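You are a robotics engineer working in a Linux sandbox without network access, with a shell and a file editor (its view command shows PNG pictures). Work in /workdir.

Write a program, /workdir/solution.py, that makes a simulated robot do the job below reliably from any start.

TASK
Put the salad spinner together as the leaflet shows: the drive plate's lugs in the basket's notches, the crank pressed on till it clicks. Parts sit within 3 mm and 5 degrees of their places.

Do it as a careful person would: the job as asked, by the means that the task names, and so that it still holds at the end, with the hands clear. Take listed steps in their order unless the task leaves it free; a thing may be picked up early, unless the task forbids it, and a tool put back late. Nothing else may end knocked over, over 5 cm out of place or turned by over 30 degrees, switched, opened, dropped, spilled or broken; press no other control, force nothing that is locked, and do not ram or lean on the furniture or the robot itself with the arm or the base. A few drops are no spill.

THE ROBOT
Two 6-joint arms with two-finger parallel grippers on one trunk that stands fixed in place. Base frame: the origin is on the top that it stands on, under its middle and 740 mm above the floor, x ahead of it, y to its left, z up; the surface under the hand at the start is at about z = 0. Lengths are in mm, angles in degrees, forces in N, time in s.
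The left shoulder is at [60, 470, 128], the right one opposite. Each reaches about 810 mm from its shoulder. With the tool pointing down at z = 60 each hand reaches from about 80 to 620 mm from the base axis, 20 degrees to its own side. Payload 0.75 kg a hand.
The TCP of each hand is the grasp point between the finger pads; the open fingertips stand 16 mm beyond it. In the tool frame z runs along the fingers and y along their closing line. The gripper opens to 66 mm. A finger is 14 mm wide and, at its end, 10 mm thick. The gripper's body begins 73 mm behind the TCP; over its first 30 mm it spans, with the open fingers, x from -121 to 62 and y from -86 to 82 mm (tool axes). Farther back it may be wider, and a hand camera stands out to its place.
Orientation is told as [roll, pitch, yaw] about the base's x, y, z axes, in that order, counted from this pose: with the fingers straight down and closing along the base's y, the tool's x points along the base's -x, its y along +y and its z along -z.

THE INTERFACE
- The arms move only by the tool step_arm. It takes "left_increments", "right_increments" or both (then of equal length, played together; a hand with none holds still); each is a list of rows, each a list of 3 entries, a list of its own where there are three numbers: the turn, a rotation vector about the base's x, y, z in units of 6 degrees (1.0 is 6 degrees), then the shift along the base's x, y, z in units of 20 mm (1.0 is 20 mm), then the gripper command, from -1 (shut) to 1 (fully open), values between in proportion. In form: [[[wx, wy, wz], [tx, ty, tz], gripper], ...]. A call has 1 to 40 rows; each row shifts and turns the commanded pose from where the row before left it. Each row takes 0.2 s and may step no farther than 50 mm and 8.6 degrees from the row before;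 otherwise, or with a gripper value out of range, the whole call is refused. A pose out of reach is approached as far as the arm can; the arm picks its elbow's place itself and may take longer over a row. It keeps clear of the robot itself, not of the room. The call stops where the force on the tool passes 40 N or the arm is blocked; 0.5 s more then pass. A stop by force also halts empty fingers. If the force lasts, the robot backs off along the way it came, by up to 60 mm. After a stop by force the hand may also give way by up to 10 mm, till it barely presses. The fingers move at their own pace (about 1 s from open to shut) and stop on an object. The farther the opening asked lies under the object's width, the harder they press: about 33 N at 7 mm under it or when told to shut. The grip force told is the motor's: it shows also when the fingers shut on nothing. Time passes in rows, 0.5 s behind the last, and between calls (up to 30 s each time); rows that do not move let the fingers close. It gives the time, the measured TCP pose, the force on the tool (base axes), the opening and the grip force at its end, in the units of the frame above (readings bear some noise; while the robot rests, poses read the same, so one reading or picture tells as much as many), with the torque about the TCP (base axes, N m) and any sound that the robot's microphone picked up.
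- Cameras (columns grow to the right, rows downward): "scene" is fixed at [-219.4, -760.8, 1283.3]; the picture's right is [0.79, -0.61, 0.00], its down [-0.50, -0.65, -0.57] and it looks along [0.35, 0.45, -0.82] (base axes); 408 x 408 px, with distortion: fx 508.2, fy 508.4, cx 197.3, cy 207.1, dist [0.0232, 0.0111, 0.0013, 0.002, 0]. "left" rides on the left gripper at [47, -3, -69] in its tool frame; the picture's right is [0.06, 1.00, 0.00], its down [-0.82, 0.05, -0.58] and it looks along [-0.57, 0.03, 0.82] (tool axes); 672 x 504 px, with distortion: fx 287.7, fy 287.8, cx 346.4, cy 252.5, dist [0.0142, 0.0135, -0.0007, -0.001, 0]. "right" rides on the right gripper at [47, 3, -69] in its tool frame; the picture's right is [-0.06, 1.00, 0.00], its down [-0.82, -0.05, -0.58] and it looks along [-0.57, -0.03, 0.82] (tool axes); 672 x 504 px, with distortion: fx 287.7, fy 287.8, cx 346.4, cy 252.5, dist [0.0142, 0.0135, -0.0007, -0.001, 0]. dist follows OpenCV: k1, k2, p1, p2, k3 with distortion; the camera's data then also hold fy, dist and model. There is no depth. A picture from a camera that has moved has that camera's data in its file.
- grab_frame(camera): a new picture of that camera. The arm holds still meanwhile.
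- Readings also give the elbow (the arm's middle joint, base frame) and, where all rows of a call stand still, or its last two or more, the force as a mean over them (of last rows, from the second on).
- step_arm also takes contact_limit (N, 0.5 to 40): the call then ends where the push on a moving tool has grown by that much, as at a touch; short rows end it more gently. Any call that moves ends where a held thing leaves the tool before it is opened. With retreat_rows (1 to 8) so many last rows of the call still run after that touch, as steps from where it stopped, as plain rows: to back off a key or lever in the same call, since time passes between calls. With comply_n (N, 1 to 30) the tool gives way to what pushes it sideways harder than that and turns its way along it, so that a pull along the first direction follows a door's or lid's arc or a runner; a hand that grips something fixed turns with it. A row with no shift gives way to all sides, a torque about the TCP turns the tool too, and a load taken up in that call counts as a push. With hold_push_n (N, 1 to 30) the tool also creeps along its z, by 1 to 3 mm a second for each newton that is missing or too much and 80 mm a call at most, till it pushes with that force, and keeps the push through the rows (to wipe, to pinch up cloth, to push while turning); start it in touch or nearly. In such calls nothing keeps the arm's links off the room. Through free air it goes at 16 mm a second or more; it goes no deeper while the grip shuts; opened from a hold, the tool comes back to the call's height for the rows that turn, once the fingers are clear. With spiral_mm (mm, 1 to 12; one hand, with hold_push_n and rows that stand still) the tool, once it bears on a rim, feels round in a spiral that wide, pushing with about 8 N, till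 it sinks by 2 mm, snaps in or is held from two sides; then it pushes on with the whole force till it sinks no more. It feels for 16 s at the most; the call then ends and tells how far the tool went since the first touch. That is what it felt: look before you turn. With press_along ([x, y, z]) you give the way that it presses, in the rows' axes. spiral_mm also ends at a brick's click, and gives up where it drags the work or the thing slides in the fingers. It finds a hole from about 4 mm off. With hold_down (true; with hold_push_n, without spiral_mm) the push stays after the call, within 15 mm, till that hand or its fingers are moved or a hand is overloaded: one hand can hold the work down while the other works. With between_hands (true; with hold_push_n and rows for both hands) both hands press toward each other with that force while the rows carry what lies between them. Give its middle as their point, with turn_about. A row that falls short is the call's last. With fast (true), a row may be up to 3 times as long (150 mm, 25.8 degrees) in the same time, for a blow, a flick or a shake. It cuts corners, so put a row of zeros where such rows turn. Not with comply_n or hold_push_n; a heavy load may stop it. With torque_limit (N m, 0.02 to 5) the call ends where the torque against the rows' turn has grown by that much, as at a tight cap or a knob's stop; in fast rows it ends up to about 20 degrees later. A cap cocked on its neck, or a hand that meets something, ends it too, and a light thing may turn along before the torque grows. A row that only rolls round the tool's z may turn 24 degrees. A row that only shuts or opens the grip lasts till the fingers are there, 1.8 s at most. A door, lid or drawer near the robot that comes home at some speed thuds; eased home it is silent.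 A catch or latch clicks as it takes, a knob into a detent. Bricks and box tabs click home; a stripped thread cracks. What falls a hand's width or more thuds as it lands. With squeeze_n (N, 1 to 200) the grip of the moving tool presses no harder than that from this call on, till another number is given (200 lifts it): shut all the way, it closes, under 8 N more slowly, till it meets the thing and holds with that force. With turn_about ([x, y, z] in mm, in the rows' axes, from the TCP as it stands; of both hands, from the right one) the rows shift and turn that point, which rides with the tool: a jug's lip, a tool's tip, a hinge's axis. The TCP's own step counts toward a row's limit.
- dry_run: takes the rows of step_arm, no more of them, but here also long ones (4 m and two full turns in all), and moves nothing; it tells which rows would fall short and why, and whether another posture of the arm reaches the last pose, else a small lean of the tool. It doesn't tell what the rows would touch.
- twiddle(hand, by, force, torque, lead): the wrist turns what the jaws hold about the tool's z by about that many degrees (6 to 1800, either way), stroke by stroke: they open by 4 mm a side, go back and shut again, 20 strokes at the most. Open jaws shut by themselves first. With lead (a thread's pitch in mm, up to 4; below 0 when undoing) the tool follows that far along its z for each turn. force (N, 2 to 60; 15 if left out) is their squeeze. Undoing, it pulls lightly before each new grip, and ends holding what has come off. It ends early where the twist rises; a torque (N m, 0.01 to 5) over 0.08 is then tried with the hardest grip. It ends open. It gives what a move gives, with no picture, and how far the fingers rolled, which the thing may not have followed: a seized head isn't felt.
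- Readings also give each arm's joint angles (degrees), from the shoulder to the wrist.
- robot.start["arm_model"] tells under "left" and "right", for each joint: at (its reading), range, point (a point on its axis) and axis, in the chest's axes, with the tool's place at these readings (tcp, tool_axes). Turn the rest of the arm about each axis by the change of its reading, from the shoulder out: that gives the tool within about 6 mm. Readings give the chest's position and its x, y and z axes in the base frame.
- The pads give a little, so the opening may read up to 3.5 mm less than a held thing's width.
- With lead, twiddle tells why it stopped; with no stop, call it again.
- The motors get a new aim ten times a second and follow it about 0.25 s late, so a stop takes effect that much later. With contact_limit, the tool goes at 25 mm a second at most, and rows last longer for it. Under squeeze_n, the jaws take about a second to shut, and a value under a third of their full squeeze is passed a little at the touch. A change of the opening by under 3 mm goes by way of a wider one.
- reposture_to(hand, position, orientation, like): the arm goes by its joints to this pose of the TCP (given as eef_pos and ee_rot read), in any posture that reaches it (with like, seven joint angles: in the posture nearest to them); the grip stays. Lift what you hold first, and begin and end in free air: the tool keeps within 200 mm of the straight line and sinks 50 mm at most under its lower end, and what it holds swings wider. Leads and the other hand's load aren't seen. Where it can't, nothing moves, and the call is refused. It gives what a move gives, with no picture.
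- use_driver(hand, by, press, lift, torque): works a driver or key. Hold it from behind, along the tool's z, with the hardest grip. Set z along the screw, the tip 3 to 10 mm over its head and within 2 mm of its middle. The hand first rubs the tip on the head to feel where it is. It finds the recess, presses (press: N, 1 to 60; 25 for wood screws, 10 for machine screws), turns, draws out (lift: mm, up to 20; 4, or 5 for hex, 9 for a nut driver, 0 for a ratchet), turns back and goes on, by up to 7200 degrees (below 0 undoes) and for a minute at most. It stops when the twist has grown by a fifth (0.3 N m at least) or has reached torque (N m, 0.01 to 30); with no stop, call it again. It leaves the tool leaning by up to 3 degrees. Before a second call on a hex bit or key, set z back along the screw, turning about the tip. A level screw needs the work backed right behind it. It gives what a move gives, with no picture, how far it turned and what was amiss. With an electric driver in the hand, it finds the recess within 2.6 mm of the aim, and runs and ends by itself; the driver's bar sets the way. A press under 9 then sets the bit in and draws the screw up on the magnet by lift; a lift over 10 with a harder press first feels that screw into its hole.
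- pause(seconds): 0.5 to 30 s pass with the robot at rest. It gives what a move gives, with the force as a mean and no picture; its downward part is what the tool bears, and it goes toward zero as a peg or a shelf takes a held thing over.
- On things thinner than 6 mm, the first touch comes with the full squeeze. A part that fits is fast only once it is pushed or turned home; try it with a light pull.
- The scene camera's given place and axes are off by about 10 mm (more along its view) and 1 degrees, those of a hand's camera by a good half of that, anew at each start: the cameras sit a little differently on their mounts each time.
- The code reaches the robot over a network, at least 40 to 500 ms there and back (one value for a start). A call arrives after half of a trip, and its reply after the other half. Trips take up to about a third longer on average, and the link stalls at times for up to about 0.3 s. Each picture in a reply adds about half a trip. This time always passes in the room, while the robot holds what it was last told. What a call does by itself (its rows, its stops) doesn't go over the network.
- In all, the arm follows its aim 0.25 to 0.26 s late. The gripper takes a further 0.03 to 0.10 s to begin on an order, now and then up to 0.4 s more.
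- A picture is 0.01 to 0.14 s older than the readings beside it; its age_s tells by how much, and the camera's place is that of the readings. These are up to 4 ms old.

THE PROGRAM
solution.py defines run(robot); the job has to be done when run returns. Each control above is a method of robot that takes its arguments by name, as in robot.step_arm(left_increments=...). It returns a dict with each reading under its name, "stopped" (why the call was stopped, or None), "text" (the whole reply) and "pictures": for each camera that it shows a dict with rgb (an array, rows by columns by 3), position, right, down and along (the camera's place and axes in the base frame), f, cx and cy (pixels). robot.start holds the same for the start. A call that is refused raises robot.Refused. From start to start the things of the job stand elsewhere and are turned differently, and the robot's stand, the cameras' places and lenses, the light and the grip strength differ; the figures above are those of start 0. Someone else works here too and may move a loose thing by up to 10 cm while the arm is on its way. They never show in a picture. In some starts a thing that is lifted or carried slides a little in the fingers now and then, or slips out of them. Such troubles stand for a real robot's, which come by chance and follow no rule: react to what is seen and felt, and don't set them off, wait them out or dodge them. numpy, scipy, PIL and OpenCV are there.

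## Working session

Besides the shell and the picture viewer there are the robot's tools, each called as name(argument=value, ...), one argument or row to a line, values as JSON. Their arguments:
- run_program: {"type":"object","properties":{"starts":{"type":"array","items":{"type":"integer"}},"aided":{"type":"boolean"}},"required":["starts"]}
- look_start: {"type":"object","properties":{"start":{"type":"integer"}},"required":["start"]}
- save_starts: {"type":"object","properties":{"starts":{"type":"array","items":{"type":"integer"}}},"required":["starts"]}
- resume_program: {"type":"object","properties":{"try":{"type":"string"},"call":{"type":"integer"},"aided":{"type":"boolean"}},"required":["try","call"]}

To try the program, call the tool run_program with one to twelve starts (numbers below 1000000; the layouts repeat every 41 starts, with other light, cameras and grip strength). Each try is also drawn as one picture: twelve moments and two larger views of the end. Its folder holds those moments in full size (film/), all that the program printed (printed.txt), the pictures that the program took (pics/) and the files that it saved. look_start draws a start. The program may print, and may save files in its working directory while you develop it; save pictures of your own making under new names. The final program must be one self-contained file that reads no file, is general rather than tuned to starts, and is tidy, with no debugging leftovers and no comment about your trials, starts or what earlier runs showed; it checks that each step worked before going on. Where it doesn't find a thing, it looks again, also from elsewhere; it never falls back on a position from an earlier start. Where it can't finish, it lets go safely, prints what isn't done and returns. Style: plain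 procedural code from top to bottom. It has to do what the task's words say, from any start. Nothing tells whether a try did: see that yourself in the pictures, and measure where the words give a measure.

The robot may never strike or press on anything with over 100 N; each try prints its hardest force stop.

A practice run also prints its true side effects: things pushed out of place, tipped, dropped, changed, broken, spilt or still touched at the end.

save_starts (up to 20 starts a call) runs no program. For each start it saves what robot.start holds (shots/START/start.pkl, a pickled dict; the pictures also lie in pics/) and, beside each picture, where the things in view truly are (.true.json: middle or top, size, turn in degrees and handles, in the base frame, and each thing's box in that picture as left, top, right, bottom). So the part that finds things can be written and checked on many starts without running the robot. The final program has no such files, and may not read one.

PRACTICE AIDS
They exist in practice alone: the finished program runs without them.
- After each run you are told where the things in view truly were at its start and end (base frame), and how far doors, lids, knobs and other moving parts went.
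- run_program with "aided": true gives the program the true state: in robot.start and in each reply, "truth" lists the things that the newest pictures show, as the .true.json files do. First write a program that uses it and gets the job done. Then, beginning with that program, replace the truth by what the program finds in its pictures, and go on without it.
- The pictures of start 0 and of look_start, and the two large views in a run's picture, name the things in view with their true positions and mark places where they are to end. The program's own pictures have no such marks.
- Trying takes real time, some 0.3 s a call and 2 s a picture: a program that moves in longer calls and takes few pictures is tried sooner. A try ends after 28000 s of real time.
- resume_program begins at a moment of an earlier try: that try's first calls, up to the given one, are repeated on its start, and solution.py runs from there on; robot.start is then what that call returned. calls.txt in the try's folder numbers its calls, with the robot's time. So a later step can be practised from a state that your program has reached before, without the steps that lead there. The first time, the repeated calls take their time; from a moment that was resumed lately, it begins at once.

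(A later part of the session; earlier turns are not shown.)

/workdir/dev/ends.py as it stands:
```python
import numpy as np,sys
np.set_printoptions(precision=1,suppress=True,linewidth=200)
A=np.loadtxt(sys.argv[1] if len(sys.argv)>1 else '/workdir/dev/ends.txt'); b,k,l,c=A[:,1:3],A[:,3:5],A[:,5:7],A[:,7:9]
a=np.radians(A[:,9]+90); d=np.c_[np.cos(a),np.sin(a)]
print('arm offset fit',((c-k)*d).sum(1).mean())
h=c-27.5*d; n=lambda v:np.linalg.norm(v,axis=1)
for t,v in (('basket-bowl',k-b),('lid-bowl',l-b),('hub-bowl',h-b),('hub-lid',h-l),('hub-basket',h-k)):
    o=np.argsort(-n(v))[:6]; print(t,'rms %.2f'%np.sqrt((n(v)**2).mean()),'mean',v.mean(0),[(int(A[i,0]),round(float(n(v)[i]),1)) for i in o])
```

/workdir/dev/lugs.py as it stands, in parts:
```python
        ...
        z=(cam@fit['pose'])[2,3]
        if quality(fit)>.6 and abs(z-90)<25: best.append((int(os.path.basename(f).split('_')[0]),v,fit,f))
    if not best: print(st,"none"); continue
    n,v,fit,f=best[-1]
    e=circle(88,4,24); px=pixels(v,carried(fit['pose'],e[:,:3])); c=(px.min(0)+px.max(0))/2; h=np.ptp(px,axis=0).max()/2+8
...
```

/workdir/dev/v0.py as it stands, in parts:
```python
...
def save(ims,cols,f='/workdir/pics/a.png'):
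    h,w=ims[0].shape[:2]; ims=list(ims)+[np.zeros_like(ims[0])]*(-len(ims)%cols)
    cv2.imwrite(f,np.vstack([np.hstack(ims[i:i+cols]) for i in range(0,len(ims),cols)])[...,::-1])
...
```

View /tmp/a.png

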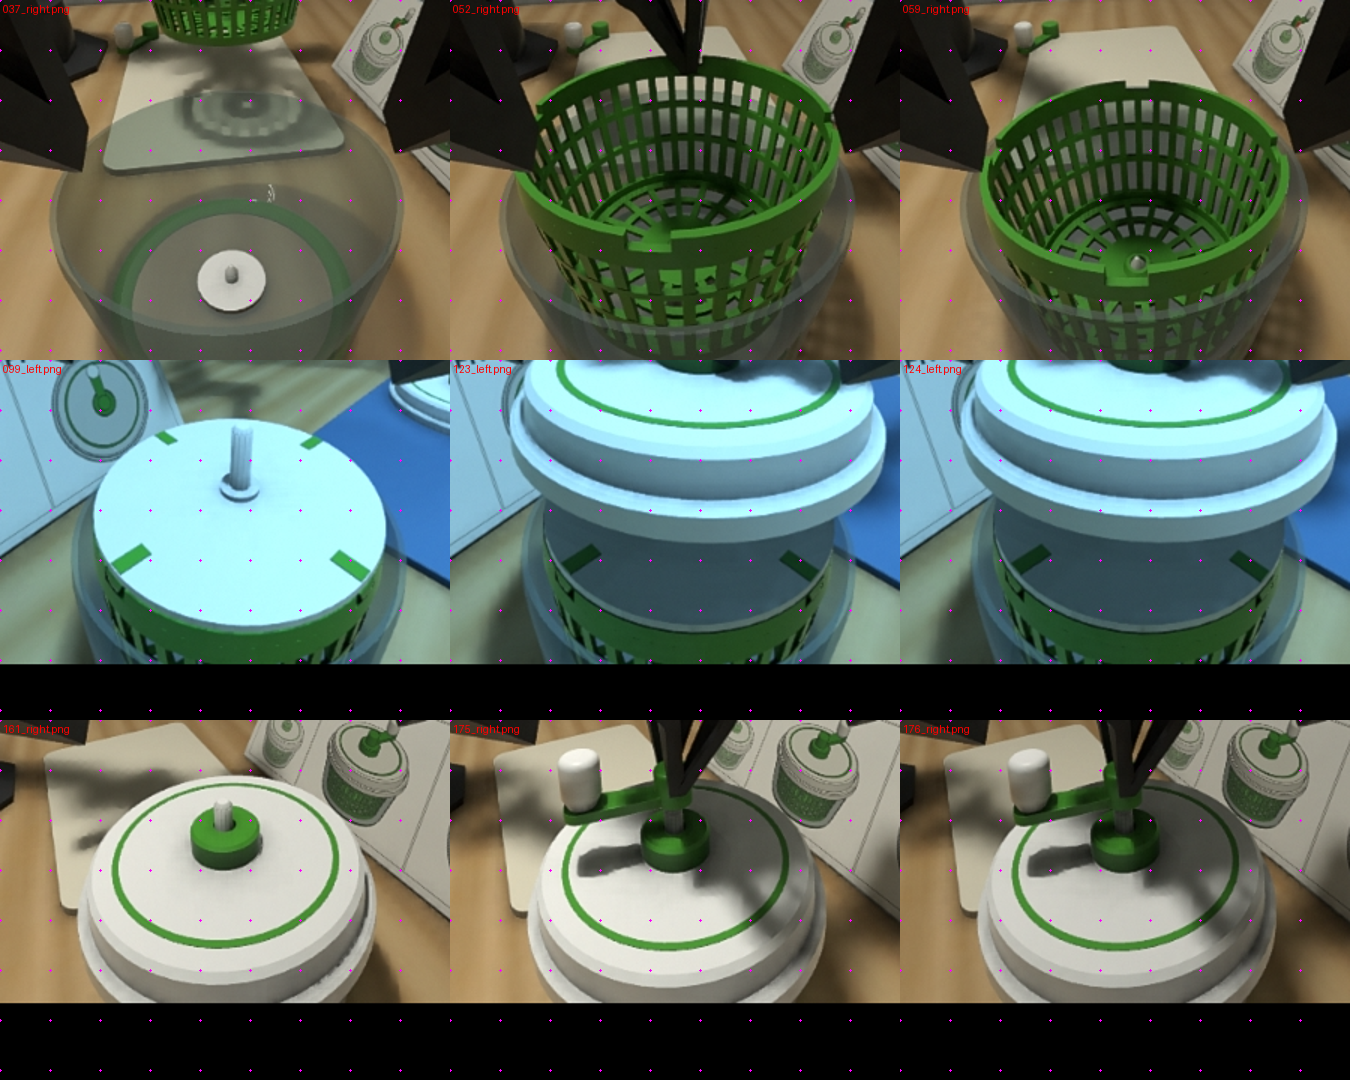

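run_program(
  starts=[6028,6032,6036,6040,6044,6048,6052,6056,6060,6064],
)

```text
start 6028: the program ran to its end; ended at 575 s after 197 calls; force stops 0; side effects: none; picture: runs/037_start6028/film.png
truly, at the start (base frame, mm): spinner bowl middle [274.0, 22.0, 43.0], turned -92.0 degrees; spinner basket middle [152.0, 258.0, 52.0], turned -9.0 degrees; drive plate middle [239.0, -195.0, 31.0], turned -102.0 degrees; spinner lid middle [300.0, -433.0, 28.0], turned -18.0 degrees; spinner crank middle [231.0, 440.0, 27.0], turned -129.0 degrees; cream cutting board middle [242.0, 293.0, 4.0], turned -92.0 degrees; salad spinner leaflet middle [513.0, -16.0, 133.0], turned -84.0 degrees; blue cutting board middle [246.0, -305.0, 4.0], turned -92.0 degrees
truly, at the end (base frame, mm): spinner bowl middle [274.0, 23.0, 43.0], turned -92.0 degrees; spinner basket middle [274.0, 23.0, 51.0], turned -12.0 degrees; spinner lid middle [274.0, 23.0, 99.0], turned -11.0 degrees; spinner crank middle [297.0, 36.0, 140.0], turned -59.0 degrees; blue cutting board middle [246.0, -305.0, 4.0], turned -92.0 degrees; cream cutting board middle [242.0, 293.0, 4.0], turned -92.0 degrees; grater housing middle [320.0, -610.0, 76.0], turned -90.0 degrees; grater crank middle [206.0, -595.0, 12.0], turned 162.0 degrees
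The basket is in place.
The plate is in place.
The lid is in place.
The crank is in place.
The salad spinner is put together.

start 6032: the program ran to its end; ended at 528 s after 219 calls; force stops 0; side effects: none; picture: runs/037_start6032/film.png
truly, at the start (base frame, mm): spinner bowl middle [298.0, 110.0, 43.0], turned -83.0 degrees; spinner basket middle [323.0, 314.0, 52.0], turned 176.0 degrees; drive plate middle [211.0, -98.0, 31.0], turned 0.0 degrees; spinner lid middle [230.0, -320.0, 28.0], turned 157.0 degrees; spinner crank middle [279.0, 526.0, 27.0], turned -107.0 degrees; blue cutting board middle [310.0, -195.0, 4.0], turned -90.0 degrees; cream cutting board middle [304.0, 393.0, 4.0], turned -88.0 degrees; salad spinner leaflet middle [560.0, 168.0, 133.0], turned -84.0 degrees
truly, at the end (base frame, mm): spinner bowl middle [299.0, 110.0, 43.0], turned -83.0 degrees; spinner basket middle [299.0, 110.0, 51.0], turned -173.0 degrees; spinner lid middle [299.0, 109.0, 99.0], turned 115.0 degrees; spinner crank middle [325.0, 102.0, 140.0], turned -106.0 degrees; grater housing middle [370.0, -510.0, 76.0], turned -90.0 degrees; cream cutting board middle [304.0, 393.0, 4.0], turned -88.0 degrees; grater crank middle [256.0, -495.0, 12.0], turned 162.0 degrees; blue cutting board middle [310.0, -195.0, 4.0], turned -90.0 degrees; salad spinner leaflet middle [560.0, 168.0, 133.0], turned -84.0 degrees; cheese grater leaflet middle [594.0, -640.0, 133.0], turned -90.0 degrees; cheddar cube middle [360.0, -755.0, 24.0], turned -82.0 degrees
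The basket is in place.
The plate is in place.
The lid has slipped out of the fingers.
The lid is in place.
The crank is in place.
The salad spinner is put together.

start 6036: the program ran to its end; ended at 307 s after 147 calls; force stops 0; side effects: none; picture: runs/037_start6036/film.png
truly, at the start (base frame, mm): spinner bowl middle [333.0, 39.0, 43.0], turned -86.0 degrees; spinner basket middle [200.0, 295.0, 52.0], turned -82.0 degrees; drive plate middle [202.0, -183.0, 31.0], turned -79.0 degrees; spinner lid middle [395.0, -391.0, 29.0], turned 177.0 degrees; spinner crank middle [401.0, 374.0, 27.0], turned -150.0 degrees; cream cutting board middle [299.0, 324.0, 4.0], turned -99.0 degrees; blue cutting board middle [310.0, -295.0, 4.0], turned -90.0 degrees; salad spinner leaflet middle [610.0, 39.0, 133.0], turned -86.0 degrees
truly, at the end (base frame, mm): spinner bowl middle [333.0, 39.0, 43.0], turned -86.0 degrees; spinner basket middle [332.0, 39.0, 51.0], turned -72.0 degrees; spinner lid middle [334.0, 39.0, 99.0], turned -165.0 degrees; spinner crank middle [349.0, 17.0, 140.0], turned -146.0 degrees; cream cutting board middle [299.0, 324.0, 4.0], turned -99.0 degrees; blue cutting board middle [310.0, -295.0, 4.0], turned -90.0 degrees; grater housing middle [370.0, -610.0, 76.0], turned -90.0 degrees; grater crank middle [256.0, -595.0, 12.0], turned 162.0 degrees
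The basket is in place.
The plate is in place.
The lid is in place.
The crank is in place.
The salad spinner is put together.

start 6040: the program ran to its end; ended at 352 s after 174 calls; force stops 0; side effects: none; picture: runs/037_start6040/film.png
truly, at the start (base frame, mm): spinner bowl middle [287.0, -38.0, 43.0], turned -89.0 degrees; spinner basket middle [225.0, 215.0, 52.0], turned 92.0 degrees; drive plate middle [281.0, -233.0, 31.0], turned -96.0 degrees; spinner lid middle [383.0, -428.0, 29.0], turned -92.0 degrees; spinner crank middle [238.0, 347.0, 27.0], turned 95.0 degrees; cream cutting board middle [322.0, 229.0, 4.0], turned -87.0 degrees; salad spinner leaflet middle [580.0, 86.0, 133.0], turned -91.0 degrees; blue cutting board middle [300.0, -342.0, 4.0], turned -86.0 degrees
truly, at the end (base frame, mm): spinner bowl middle [287.0, -38.0, 43.0], turned -89.0 degrees; spinner basket middle [287.0, -38.0, 51.0], turned 139.0 degrees; spinner lid middle [288.0, -37.0, 99.0], turned -84.0 degrees; spinner crank middle [261.0, -43.0, 140.0], turned 102.0 degrees; blue cutting board middle [300.0, -342.0, 4.0], turned -86.0 degrees; cream cutting board middle [322.0, 229.0, 4.0], turned -87.0 degrees; grater housing middle [370.0, -660.0, 76.0], turned -90.0 degrees; grater crank middle [256.0, -645.0, 12.0], turned 162.0 degrees
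The basket is in place.
The plate is in place.
The lid is in place.
The crank is in place.
The salad spinner is put together.

start 6044: the program ran to its end; ended at 350 s after 159 calls; force stops 0; side effects: none; picture: runs/037_start6044/film.png
truly, at the start (base frame, mm): spinner bowl middle [292.0, 8.0, 43.0], turned -92.0 degrees; spinner basket middle [300.0, 220.0, 52.0], turned -65.0 degrees; drive plate middle [263.0, -175.0, 31.0], turned -178.0 degrees; spinner lid middle [301.0, -431.0, 29.0], turned -110.0 degrees; spinner crank middle [309.0, 376.0, 27.0], turned 27.0 degrees; cream cutting board middle [310.0, 280.0, 4.0], turned -90.0 degrees; blue cutting board middle [310.0, -298.0, 4.0], turned -88.0 degrees; salad spinner leaflet middle [580.0, -26.0, 133.0], turned -97.0 degrees
truly, at the end (base frame, mm): spinner bowl middle [292.0, 8.0, 43.0], turned -92.0 degrees; spinner basket middle [293.0, 9.0, 51.0], turned -59.0 degrees; spinner lid middle [293.0, 9.0, 99.0], turned -104.0 degrees; spinner crank middle [280.0, 32.0, 140.0], turned 30.0 degrees; blue cutting board middle [310.0, -298.0, 4.0], turned -88.0 degrees; cream cutting board middle [310.0, 280.0, 4.0], turned -90.0 degrees; grater housing middle [370.0, -610.0, 76.0], turned -90.0 degrees; grater crank middle [256.0, -595.0, 12.0], turned 162.0 degrees
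The basket is in place.
The plate is in place.
The lid is in place.
The crank is in place.
The salad spinner is put together.

start 6048: the program ran to its end; ended at 372 s after 172 calls; force stops 0; side effects: none; picture: runs/037_start6048/film.png
truly, at the start (base frame, mm): spinner bowl middle [290.0, 222.0, 43.0], turned -91.0 degrees; spinner basket middle [256.0, 403.0, 52.0], turned -92.0 degrees; drive plate middle [291.0, 23.0, 31.0], turned -97.0 degrees; spinner lid middle [226.0, -225.0, 27.0], turned 66.0 degrees; spinner crank middle [391.0, 419.0, 27.0], turned -47.0 degrees; grater housing middle [370.0, -410.0, 76.0], turned -90.0 degrees; cheese grater leaflet middle [594.0, -540.0, 133.0], turned -90.0 degrees; grater crank middle [256.0, -395.0, 12.0], turned 162.0 degrees; cheddar cube middle [360.0, -655.0, 24.0], turned -82.0 degrees; small cheese slab middle [360.0, -655.0, 3.0], turned -90.0 degrees; cream cutting board middle [310.0, 480.0, 4.0], turned -90.0 degrees; grating drum middle [250.0, -680.0, 36.0], turned 0.0 degrees; drum rest middle [250.0, -690.0, 12.0], turned -90.0 degrees; salad spinner leaflet middle [609.0, 233.0, 133.0], turned -101.0 degrees; blue cutting board middle [306.0, -86.0, 4.0], turned -87.0 degrees
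truly, at the end (base frame, mm): spinner bowl middle [290.0, 221.0, 43.0], turned -91.0 degrees; spinner basket middle [290.0, 221.0, 51.0], turned -88.0 degrees; spinner lid middle [290.0, 221.0, 99.0], turned 70.0 degrees; spinner crank middle [317.0, 229.0, 140.0], turned -73.0 degrees; grater housing middle [370.0, -410.0, 76.0], turned -90.0 degrees; grater crank middle [256.0, -395.0, 12.0], turned 162.0 degrees; cream cutting board middle [310.0, 480.0, 4.0], turned -90.0 degrees; cheddar cube middle [360.0, -655.0, 24.0], turned -82.0 degrees; cheese grater leaflet middle [594.0, -540.0, 133.0], turned -90.0 degrees; grating drum middle [250.0, -680.0, 36.0], turned 0.0 degrees; small cheese slab middle [360.0, -655.0, 3.0], turned -90.0 degrees; drum rest middle [250.0, -690.0, 12.0], turned -90.0 degrees; salad spinner leaflet middle [609.0, 233.0, 133.0], turned -101.0 degrees; blue cutting board middle [306.0, -86.0, 4.0], turned -87.0 degrees
The basket is in place.
The plate is in place.
The lid is in place.
The crank is in place.
The salad spinner is put together.

start 6052: the program ran to its end; ended at 700 s after 202 calls; force stops 0; side effects: none; picture: runs/037_start6052/film.png
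truly, at the start (base frame, mm): spinner bowl middle [315.0, 14.0, 43.0], turned -85.0 degrees; spinner basket middle [291.0, 271.0, 52.0], turned -52.0 degrees; drive plate middle [258.0, -179.0, 31.0], turned -173.0 degrees; spinner lid middle [280.0, -389.0, 29.0], turned -180.0 degrees; spinner crank middle [224.0, 446.0, 27.0], turned -153.0 degrees; salad spinner leaflet middle [541.0, -43.0, 133.0], turned -92.0 degrees; cream cutting board middle [281.0, 312.0, 4.0], turned -94.0 degrees; blue cutting board middle [317.0, -291.0, 4.0], turned -90.0 degrees
truly, at the end (base frame, mm): spinner bowl middle [315.0, 14.0, 43.0], turned -85.0 degrees; spinner basket middle [314.0, 15.0, 51.0], turned -43.0 degrees; spinner lid middle [316.0, 14.0, 99.0], turned -177.0 degrees; spinner crank middle [337.0, -2.0, 140.0], turned -127.0 degrees; cream cutting board middle [281.0, 312.0, 4.0], turned -94.0 degrees; blue cutting board middle [317.0, -291.0, 4.0], turned -90.0 degrees; grater housing middle [370.0, -610.0, 76.0], turned -90.0 degrees; grater crank middle [256.0, -595.0, 12.0], turned 162.0 degrees
The basket is in place.
The plate is in place.
The lid is in place.
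The crank is in place.
The salad spinner is put together.

start 6056: the program ran to its end; ended at 454 s after 210 calls; force stops 0; side effects: none; picture: runs/037_start6056/film.png
truly, at the start (base frame, mm): spinner bowl middle [306.0, 35.0, 43.0], turned -89.0 degrees; spinner basket middle [303.0, 284.0, 52.0], turned 170.0 degrees; drive plate middle [300.0, -185.0, 31.0], turned -100.0 degrees; spinner lid middle [395.0, -402.0, 29.0], turned 163.0 degrees; spinner crank middle [341.0, 413.0, 27.0], turned -44.0 degrees; cream cutting board middle [260.0, 324.0, 4.0], turned -100.0 degrees; salad spinner leaflet middle [575.0, -39.0, 133.0], turned -97.0 degrees; blue cutting board middle [310.0, -295.0, 4.0], turned -90.0 degrees
truly, at the end (base frame, mm): spinner bowl middle [306.0, 35.0, 43.0], turned -89.0 degrees; spinner basket middle [306.0, 35.0, 51.0], turned 164.0 degrees; spinner lid middle [306.0, 35.0, 99.0], turned 163.0 degrees; spinner crank middle [332.0, 40.0, 140.0], turned -79.0 degrees; cream cutting board middle [260.0, 324.0, 4.0], turned -100.0 degrees; blue cutting board middle [310.0, -295.0, 4.0], turned -90.0 degrees; grater housing middle [370.0, -610.0, 76.0], turned -90.0 degrees; grater crank middle [256.0, -595.0, 12.0], turned 162.0 degrees
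The basket has slipped out of the fingers.
The basket has slipped out of the fingers.
The basket has slipped out of the fingers.
The basket is in place.
The plate is in place.
The lid is in place.
The crank is in place.
The salad spinner is put together.

start 6060: the program ran to its end; ended at 356 s after 167 calls; force stops 0; side effects: none; picture: runs/037_start6060/film.png
truly, at the start (base frame, mm): spinner bowl middle [300.0, 10.0, 43.0], turned -90.0 degrees; spinner basket middle [291.0, 215.0, 52.0], turned 9.0 degrees; drive plate middle [305.0, -189.0, 31.0], turned -104.0 degrees; spinner lid middle [257.0, -395.0, 29.0], turned -96.0 degrees; spinner crank middle [301.0, 395.0, 27.0], turned 84.0 degrees; blue cutting board middle [307.0, -300.0, 4.0], turned -94.0 degrees; cream cutting board middle [333.0, 279.0, 4.0], turned -91.0 degrees; salad spinner leaflet middle [591.0, -7.0, 133.0], turned -97.0 degrees
truly, at the end (base frame, mm): spinner bowl middle [300.0, 10.0, 43.0], turned -90.0 degrees; spinner basket middle [300.0, 10.0, 51.0], turned 19.0 degrees; spinner lid middle [298.0, 10.0, 99.0], turned -92.0 degrees; spinner crank middle [273.0, 21.0, 140.0], turned 67.0 degrees; blue cutting board middle [307.0, -300.0, 4.0], turned -94.0 degrees; cream cutting board middle [333.0, 279.0, 4.0], turned -91.0 degrees; grater housing middle [370.0, -610.0, 76.0], turned -90.0 degrees; grater crank middle [256.0, -595.0, 12.0], turned 162.0 degrees
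The basket is in place.
The plate is in place.
The lid has slipped out of the fingers.
The lid is in place.
The crank is in place.
The salad spinner is put together.

start 6064: the program ran to its end; ended at 332 s after 151 calls; force stops 0; side effects: none; picture: runs/037_start6064/film.png
truly, at the start (base frame, mm): spinner bowl middle [285.0, 59.0, 43.0], turned -90.0 degrees; spinner basket middle [250.0, 256.0, 52.0], turned 89.0 degrees; drive plate middle [258.0, -178.0, 31.0], turned -88.0 degrees; spinner lid middle [310.0, -403.0, 27.0], turned 90.0 degrees; spinner crank middle [298.0, 419.0, 27.0], turned 103.0 degrees; blue cutting board middle [260.0, -245.0, 4.0], turned -90.0 degrees; salad spinner leaflet middle [556.0, 22.0, 133.0], turned -77.0 degrees; cream cutting board middle [272.0, 337.0, 4.0], turned -84.0 degrees
truly, at the end (base frame, mm): spinner bowl middle [286.0, 59.0, 43.0], turned -90.0 degrees; spinner basket middle [287.0, 60.0, 51.0], turned 92.0 degrees; spinner lid middle [286.0, 59.0, 99.0], turned 94.0 degrees; spinner crank middle [259.0, 66.0, 140.0], turned 75.0 degrees; grater housing middle [320.0, -560.0, 76.0], turned -90.0 degrees; cream cutting board middle [272.0, 337.0, 4.0], turned -84.0 degrees; grater crank middle [206.0, -545.0, 12.0], turned 162.0 degrees; blue cutting board middle [260.0, -245.0, 4.0], turned -90.0 degrees; cheese grater leaflet middle [544.0, -690.0, 133.0], turned -90.0 degrees
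The basket is in place.
The plate is in place.
The lid is in place.
The crank is in place.
The salad spinner is put together.
```

```bash
cd /workdir; cat > /tmp/e.txt <<'E'
6028 274 23 274 23 274 23 297 36 -59
6032 299 110 299 110 299 109 325 102 -106
6036 333 39 332 39 334 39 349 17 -146
6040 287 -38 287 -38 288 -37 261 -43 102
6044 292 8 293 9 293 9 280 32 30
6048 290 221 290 221 290 221 317 229 -73
6052 315 14 314 15 316 14 337 -2 -127
6056 306 35 306 35 306 35 332 40 -79
6060 300 10 300 10 298 10 273 21 67
6064 286 59 287 60 286 59 259 66 75
E
python3 dev/ends.py /tmp/e.txt
echo "slips:"; grep -c slipped runs/03[23457]_*/printed.txt | grep -v ':0'; ls -d runs/03[23457]_* | wc -l; grep -l "put together" runs/03[23457]_*/printed.txt | wc -l
md5sum solution.py runs/03[23457]_*/solution.py | cut -c1-32 | sort | uniq -c
python3 dev/lugs.py /tmp/lugs.png 037 $(awk '{print $1":"$2":"$3}' /tmp/e.txt)
```

```text
arm offset fit 27.52288689296204
basket-bowl rms 0.84 mean [0.  0.3] [(6052, 1.4), (6044, 1.4), (6064, 1.4), (6036, 1.0), (6040, 0.0), (6032, 0.0)]
lid-bowl rms 1.05 mean [0.2 0.1] [(6060, 2.0), (6040, 1.4), (6044, 1.4), (6036, 1.0), (6052, 1.0), (6032, 1.0)]
hub-bowl rms 1.12 mean [-0.   0.1] [(6044, 1.8), (6060, 1.7), (6028, 1.3), (6040, 1.2), (6056, 1.0), (6036, 1.0)]
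hub-lid rms 0.86 mean [-0.2 -0. ] [(6028, 1.3), (6052, 1.1), (6044, 1.1), (6056, 1.0), (6036, 0.9), (6032, 0.7)]
hub-basket rms 1.30 mean [-0.  -0.2] [(6064, 1.8), (6036, 1.8), (6060, 1.7), (6028, 1.3), (6040, 1.2), (6052, 1.1)]
slips:
runs/032_start1025/printed.txt:1
runs/033_start2057/printed.txt:1
runs/033_start2060/printed.txt:2
runs/033_start2065/printed.txt:2
runs/034_start3106/printed.txt:1
runs/037_start6032/printed.txt:1
runs/037_start6056/printed.txt:3
runs/037_start6060/printed.txt:1
54
54
     55 dd058885a59981ce2863bb7b6930ff5e
```

View /tmp/lugs.png

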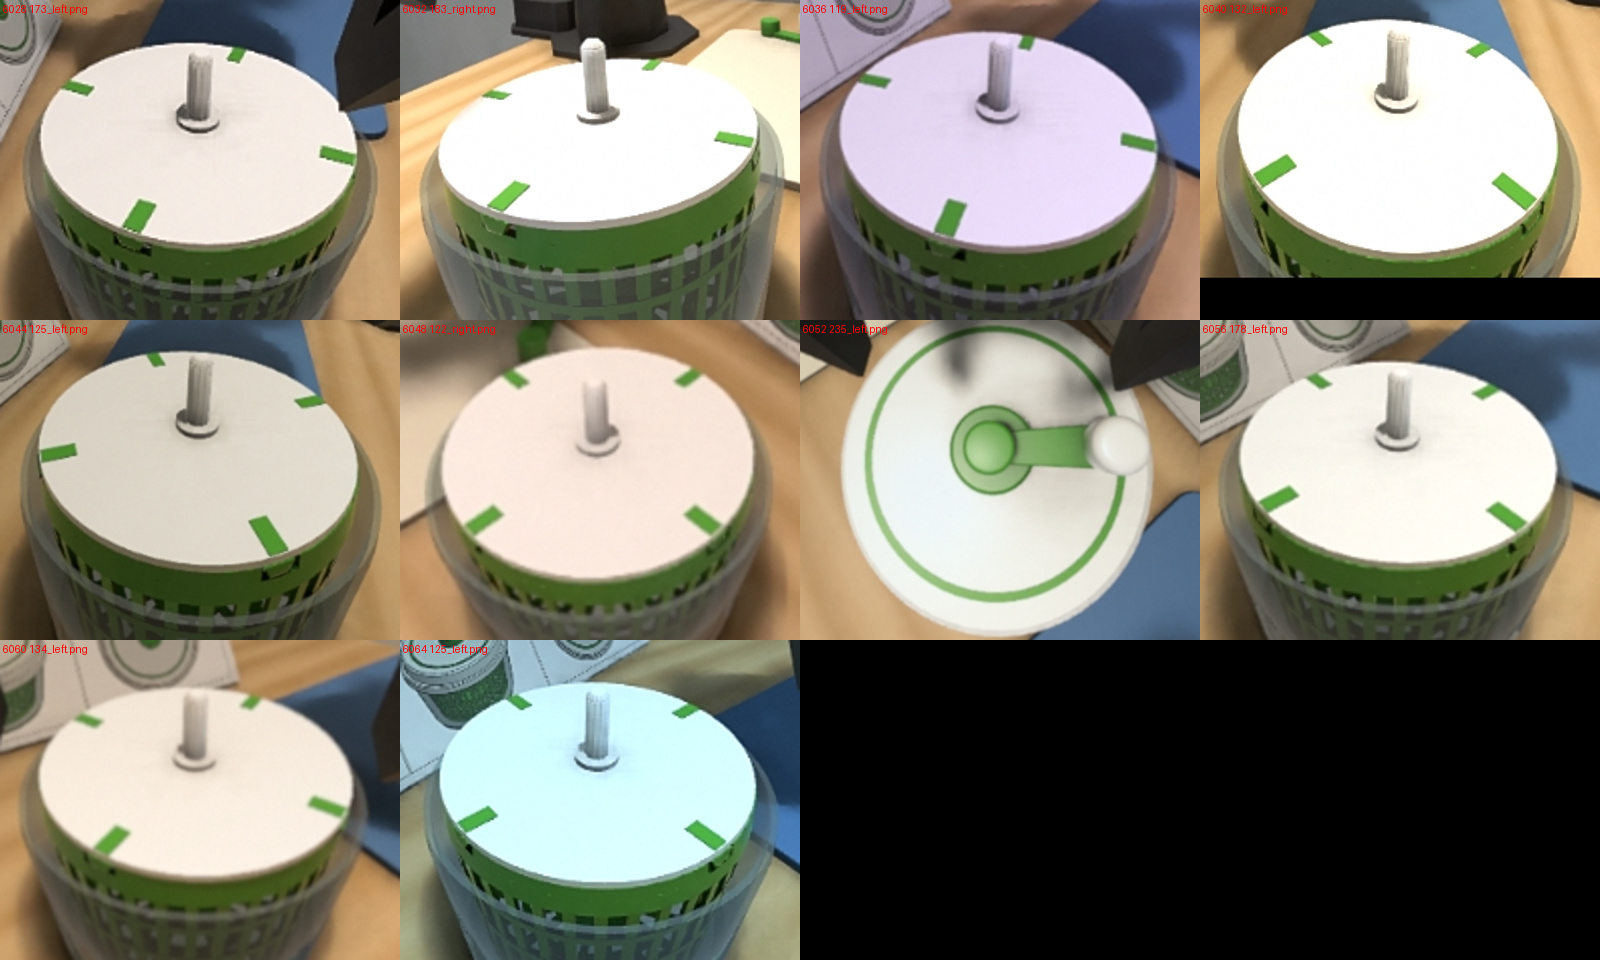

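```bash
cd /workdir; sed 's/abs(z-90)<25/abs(z-90)<14 and quality(fit)>.75/; s/n,v,fit,f=best\[-1\]/n,v,fit,f=[b for b in best if b[0]<190][-1]/' dev/lugs.py > /tmp/lugs2.py; python3 /tmp/lugs2.py /tmp/l2.png 037 6052:315:14; python3 -c "
from PIL import Image; Image.open('/tmp/l2.png').crop((0,0,400,320)).resize((700,560),Image.BICUBIC).save('/tmp/l2.png')"; cmp solution.py dev/solution_44of44.py && echo final; rm -rf __pycache__
```

```text
final
```

View /tmp/l2.png

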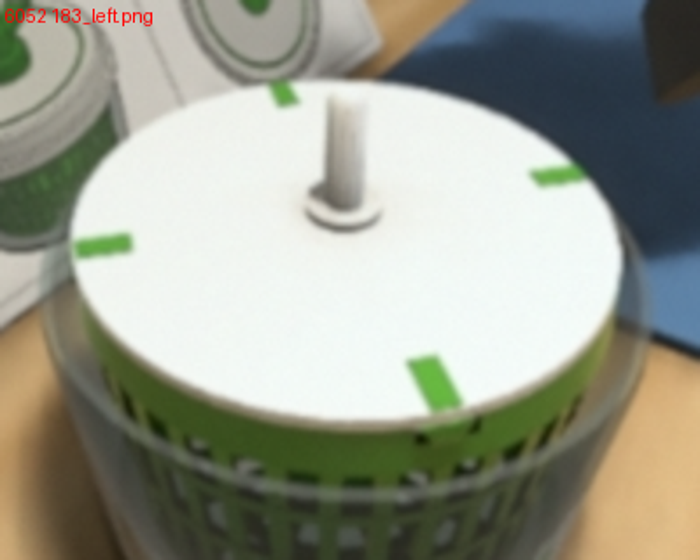

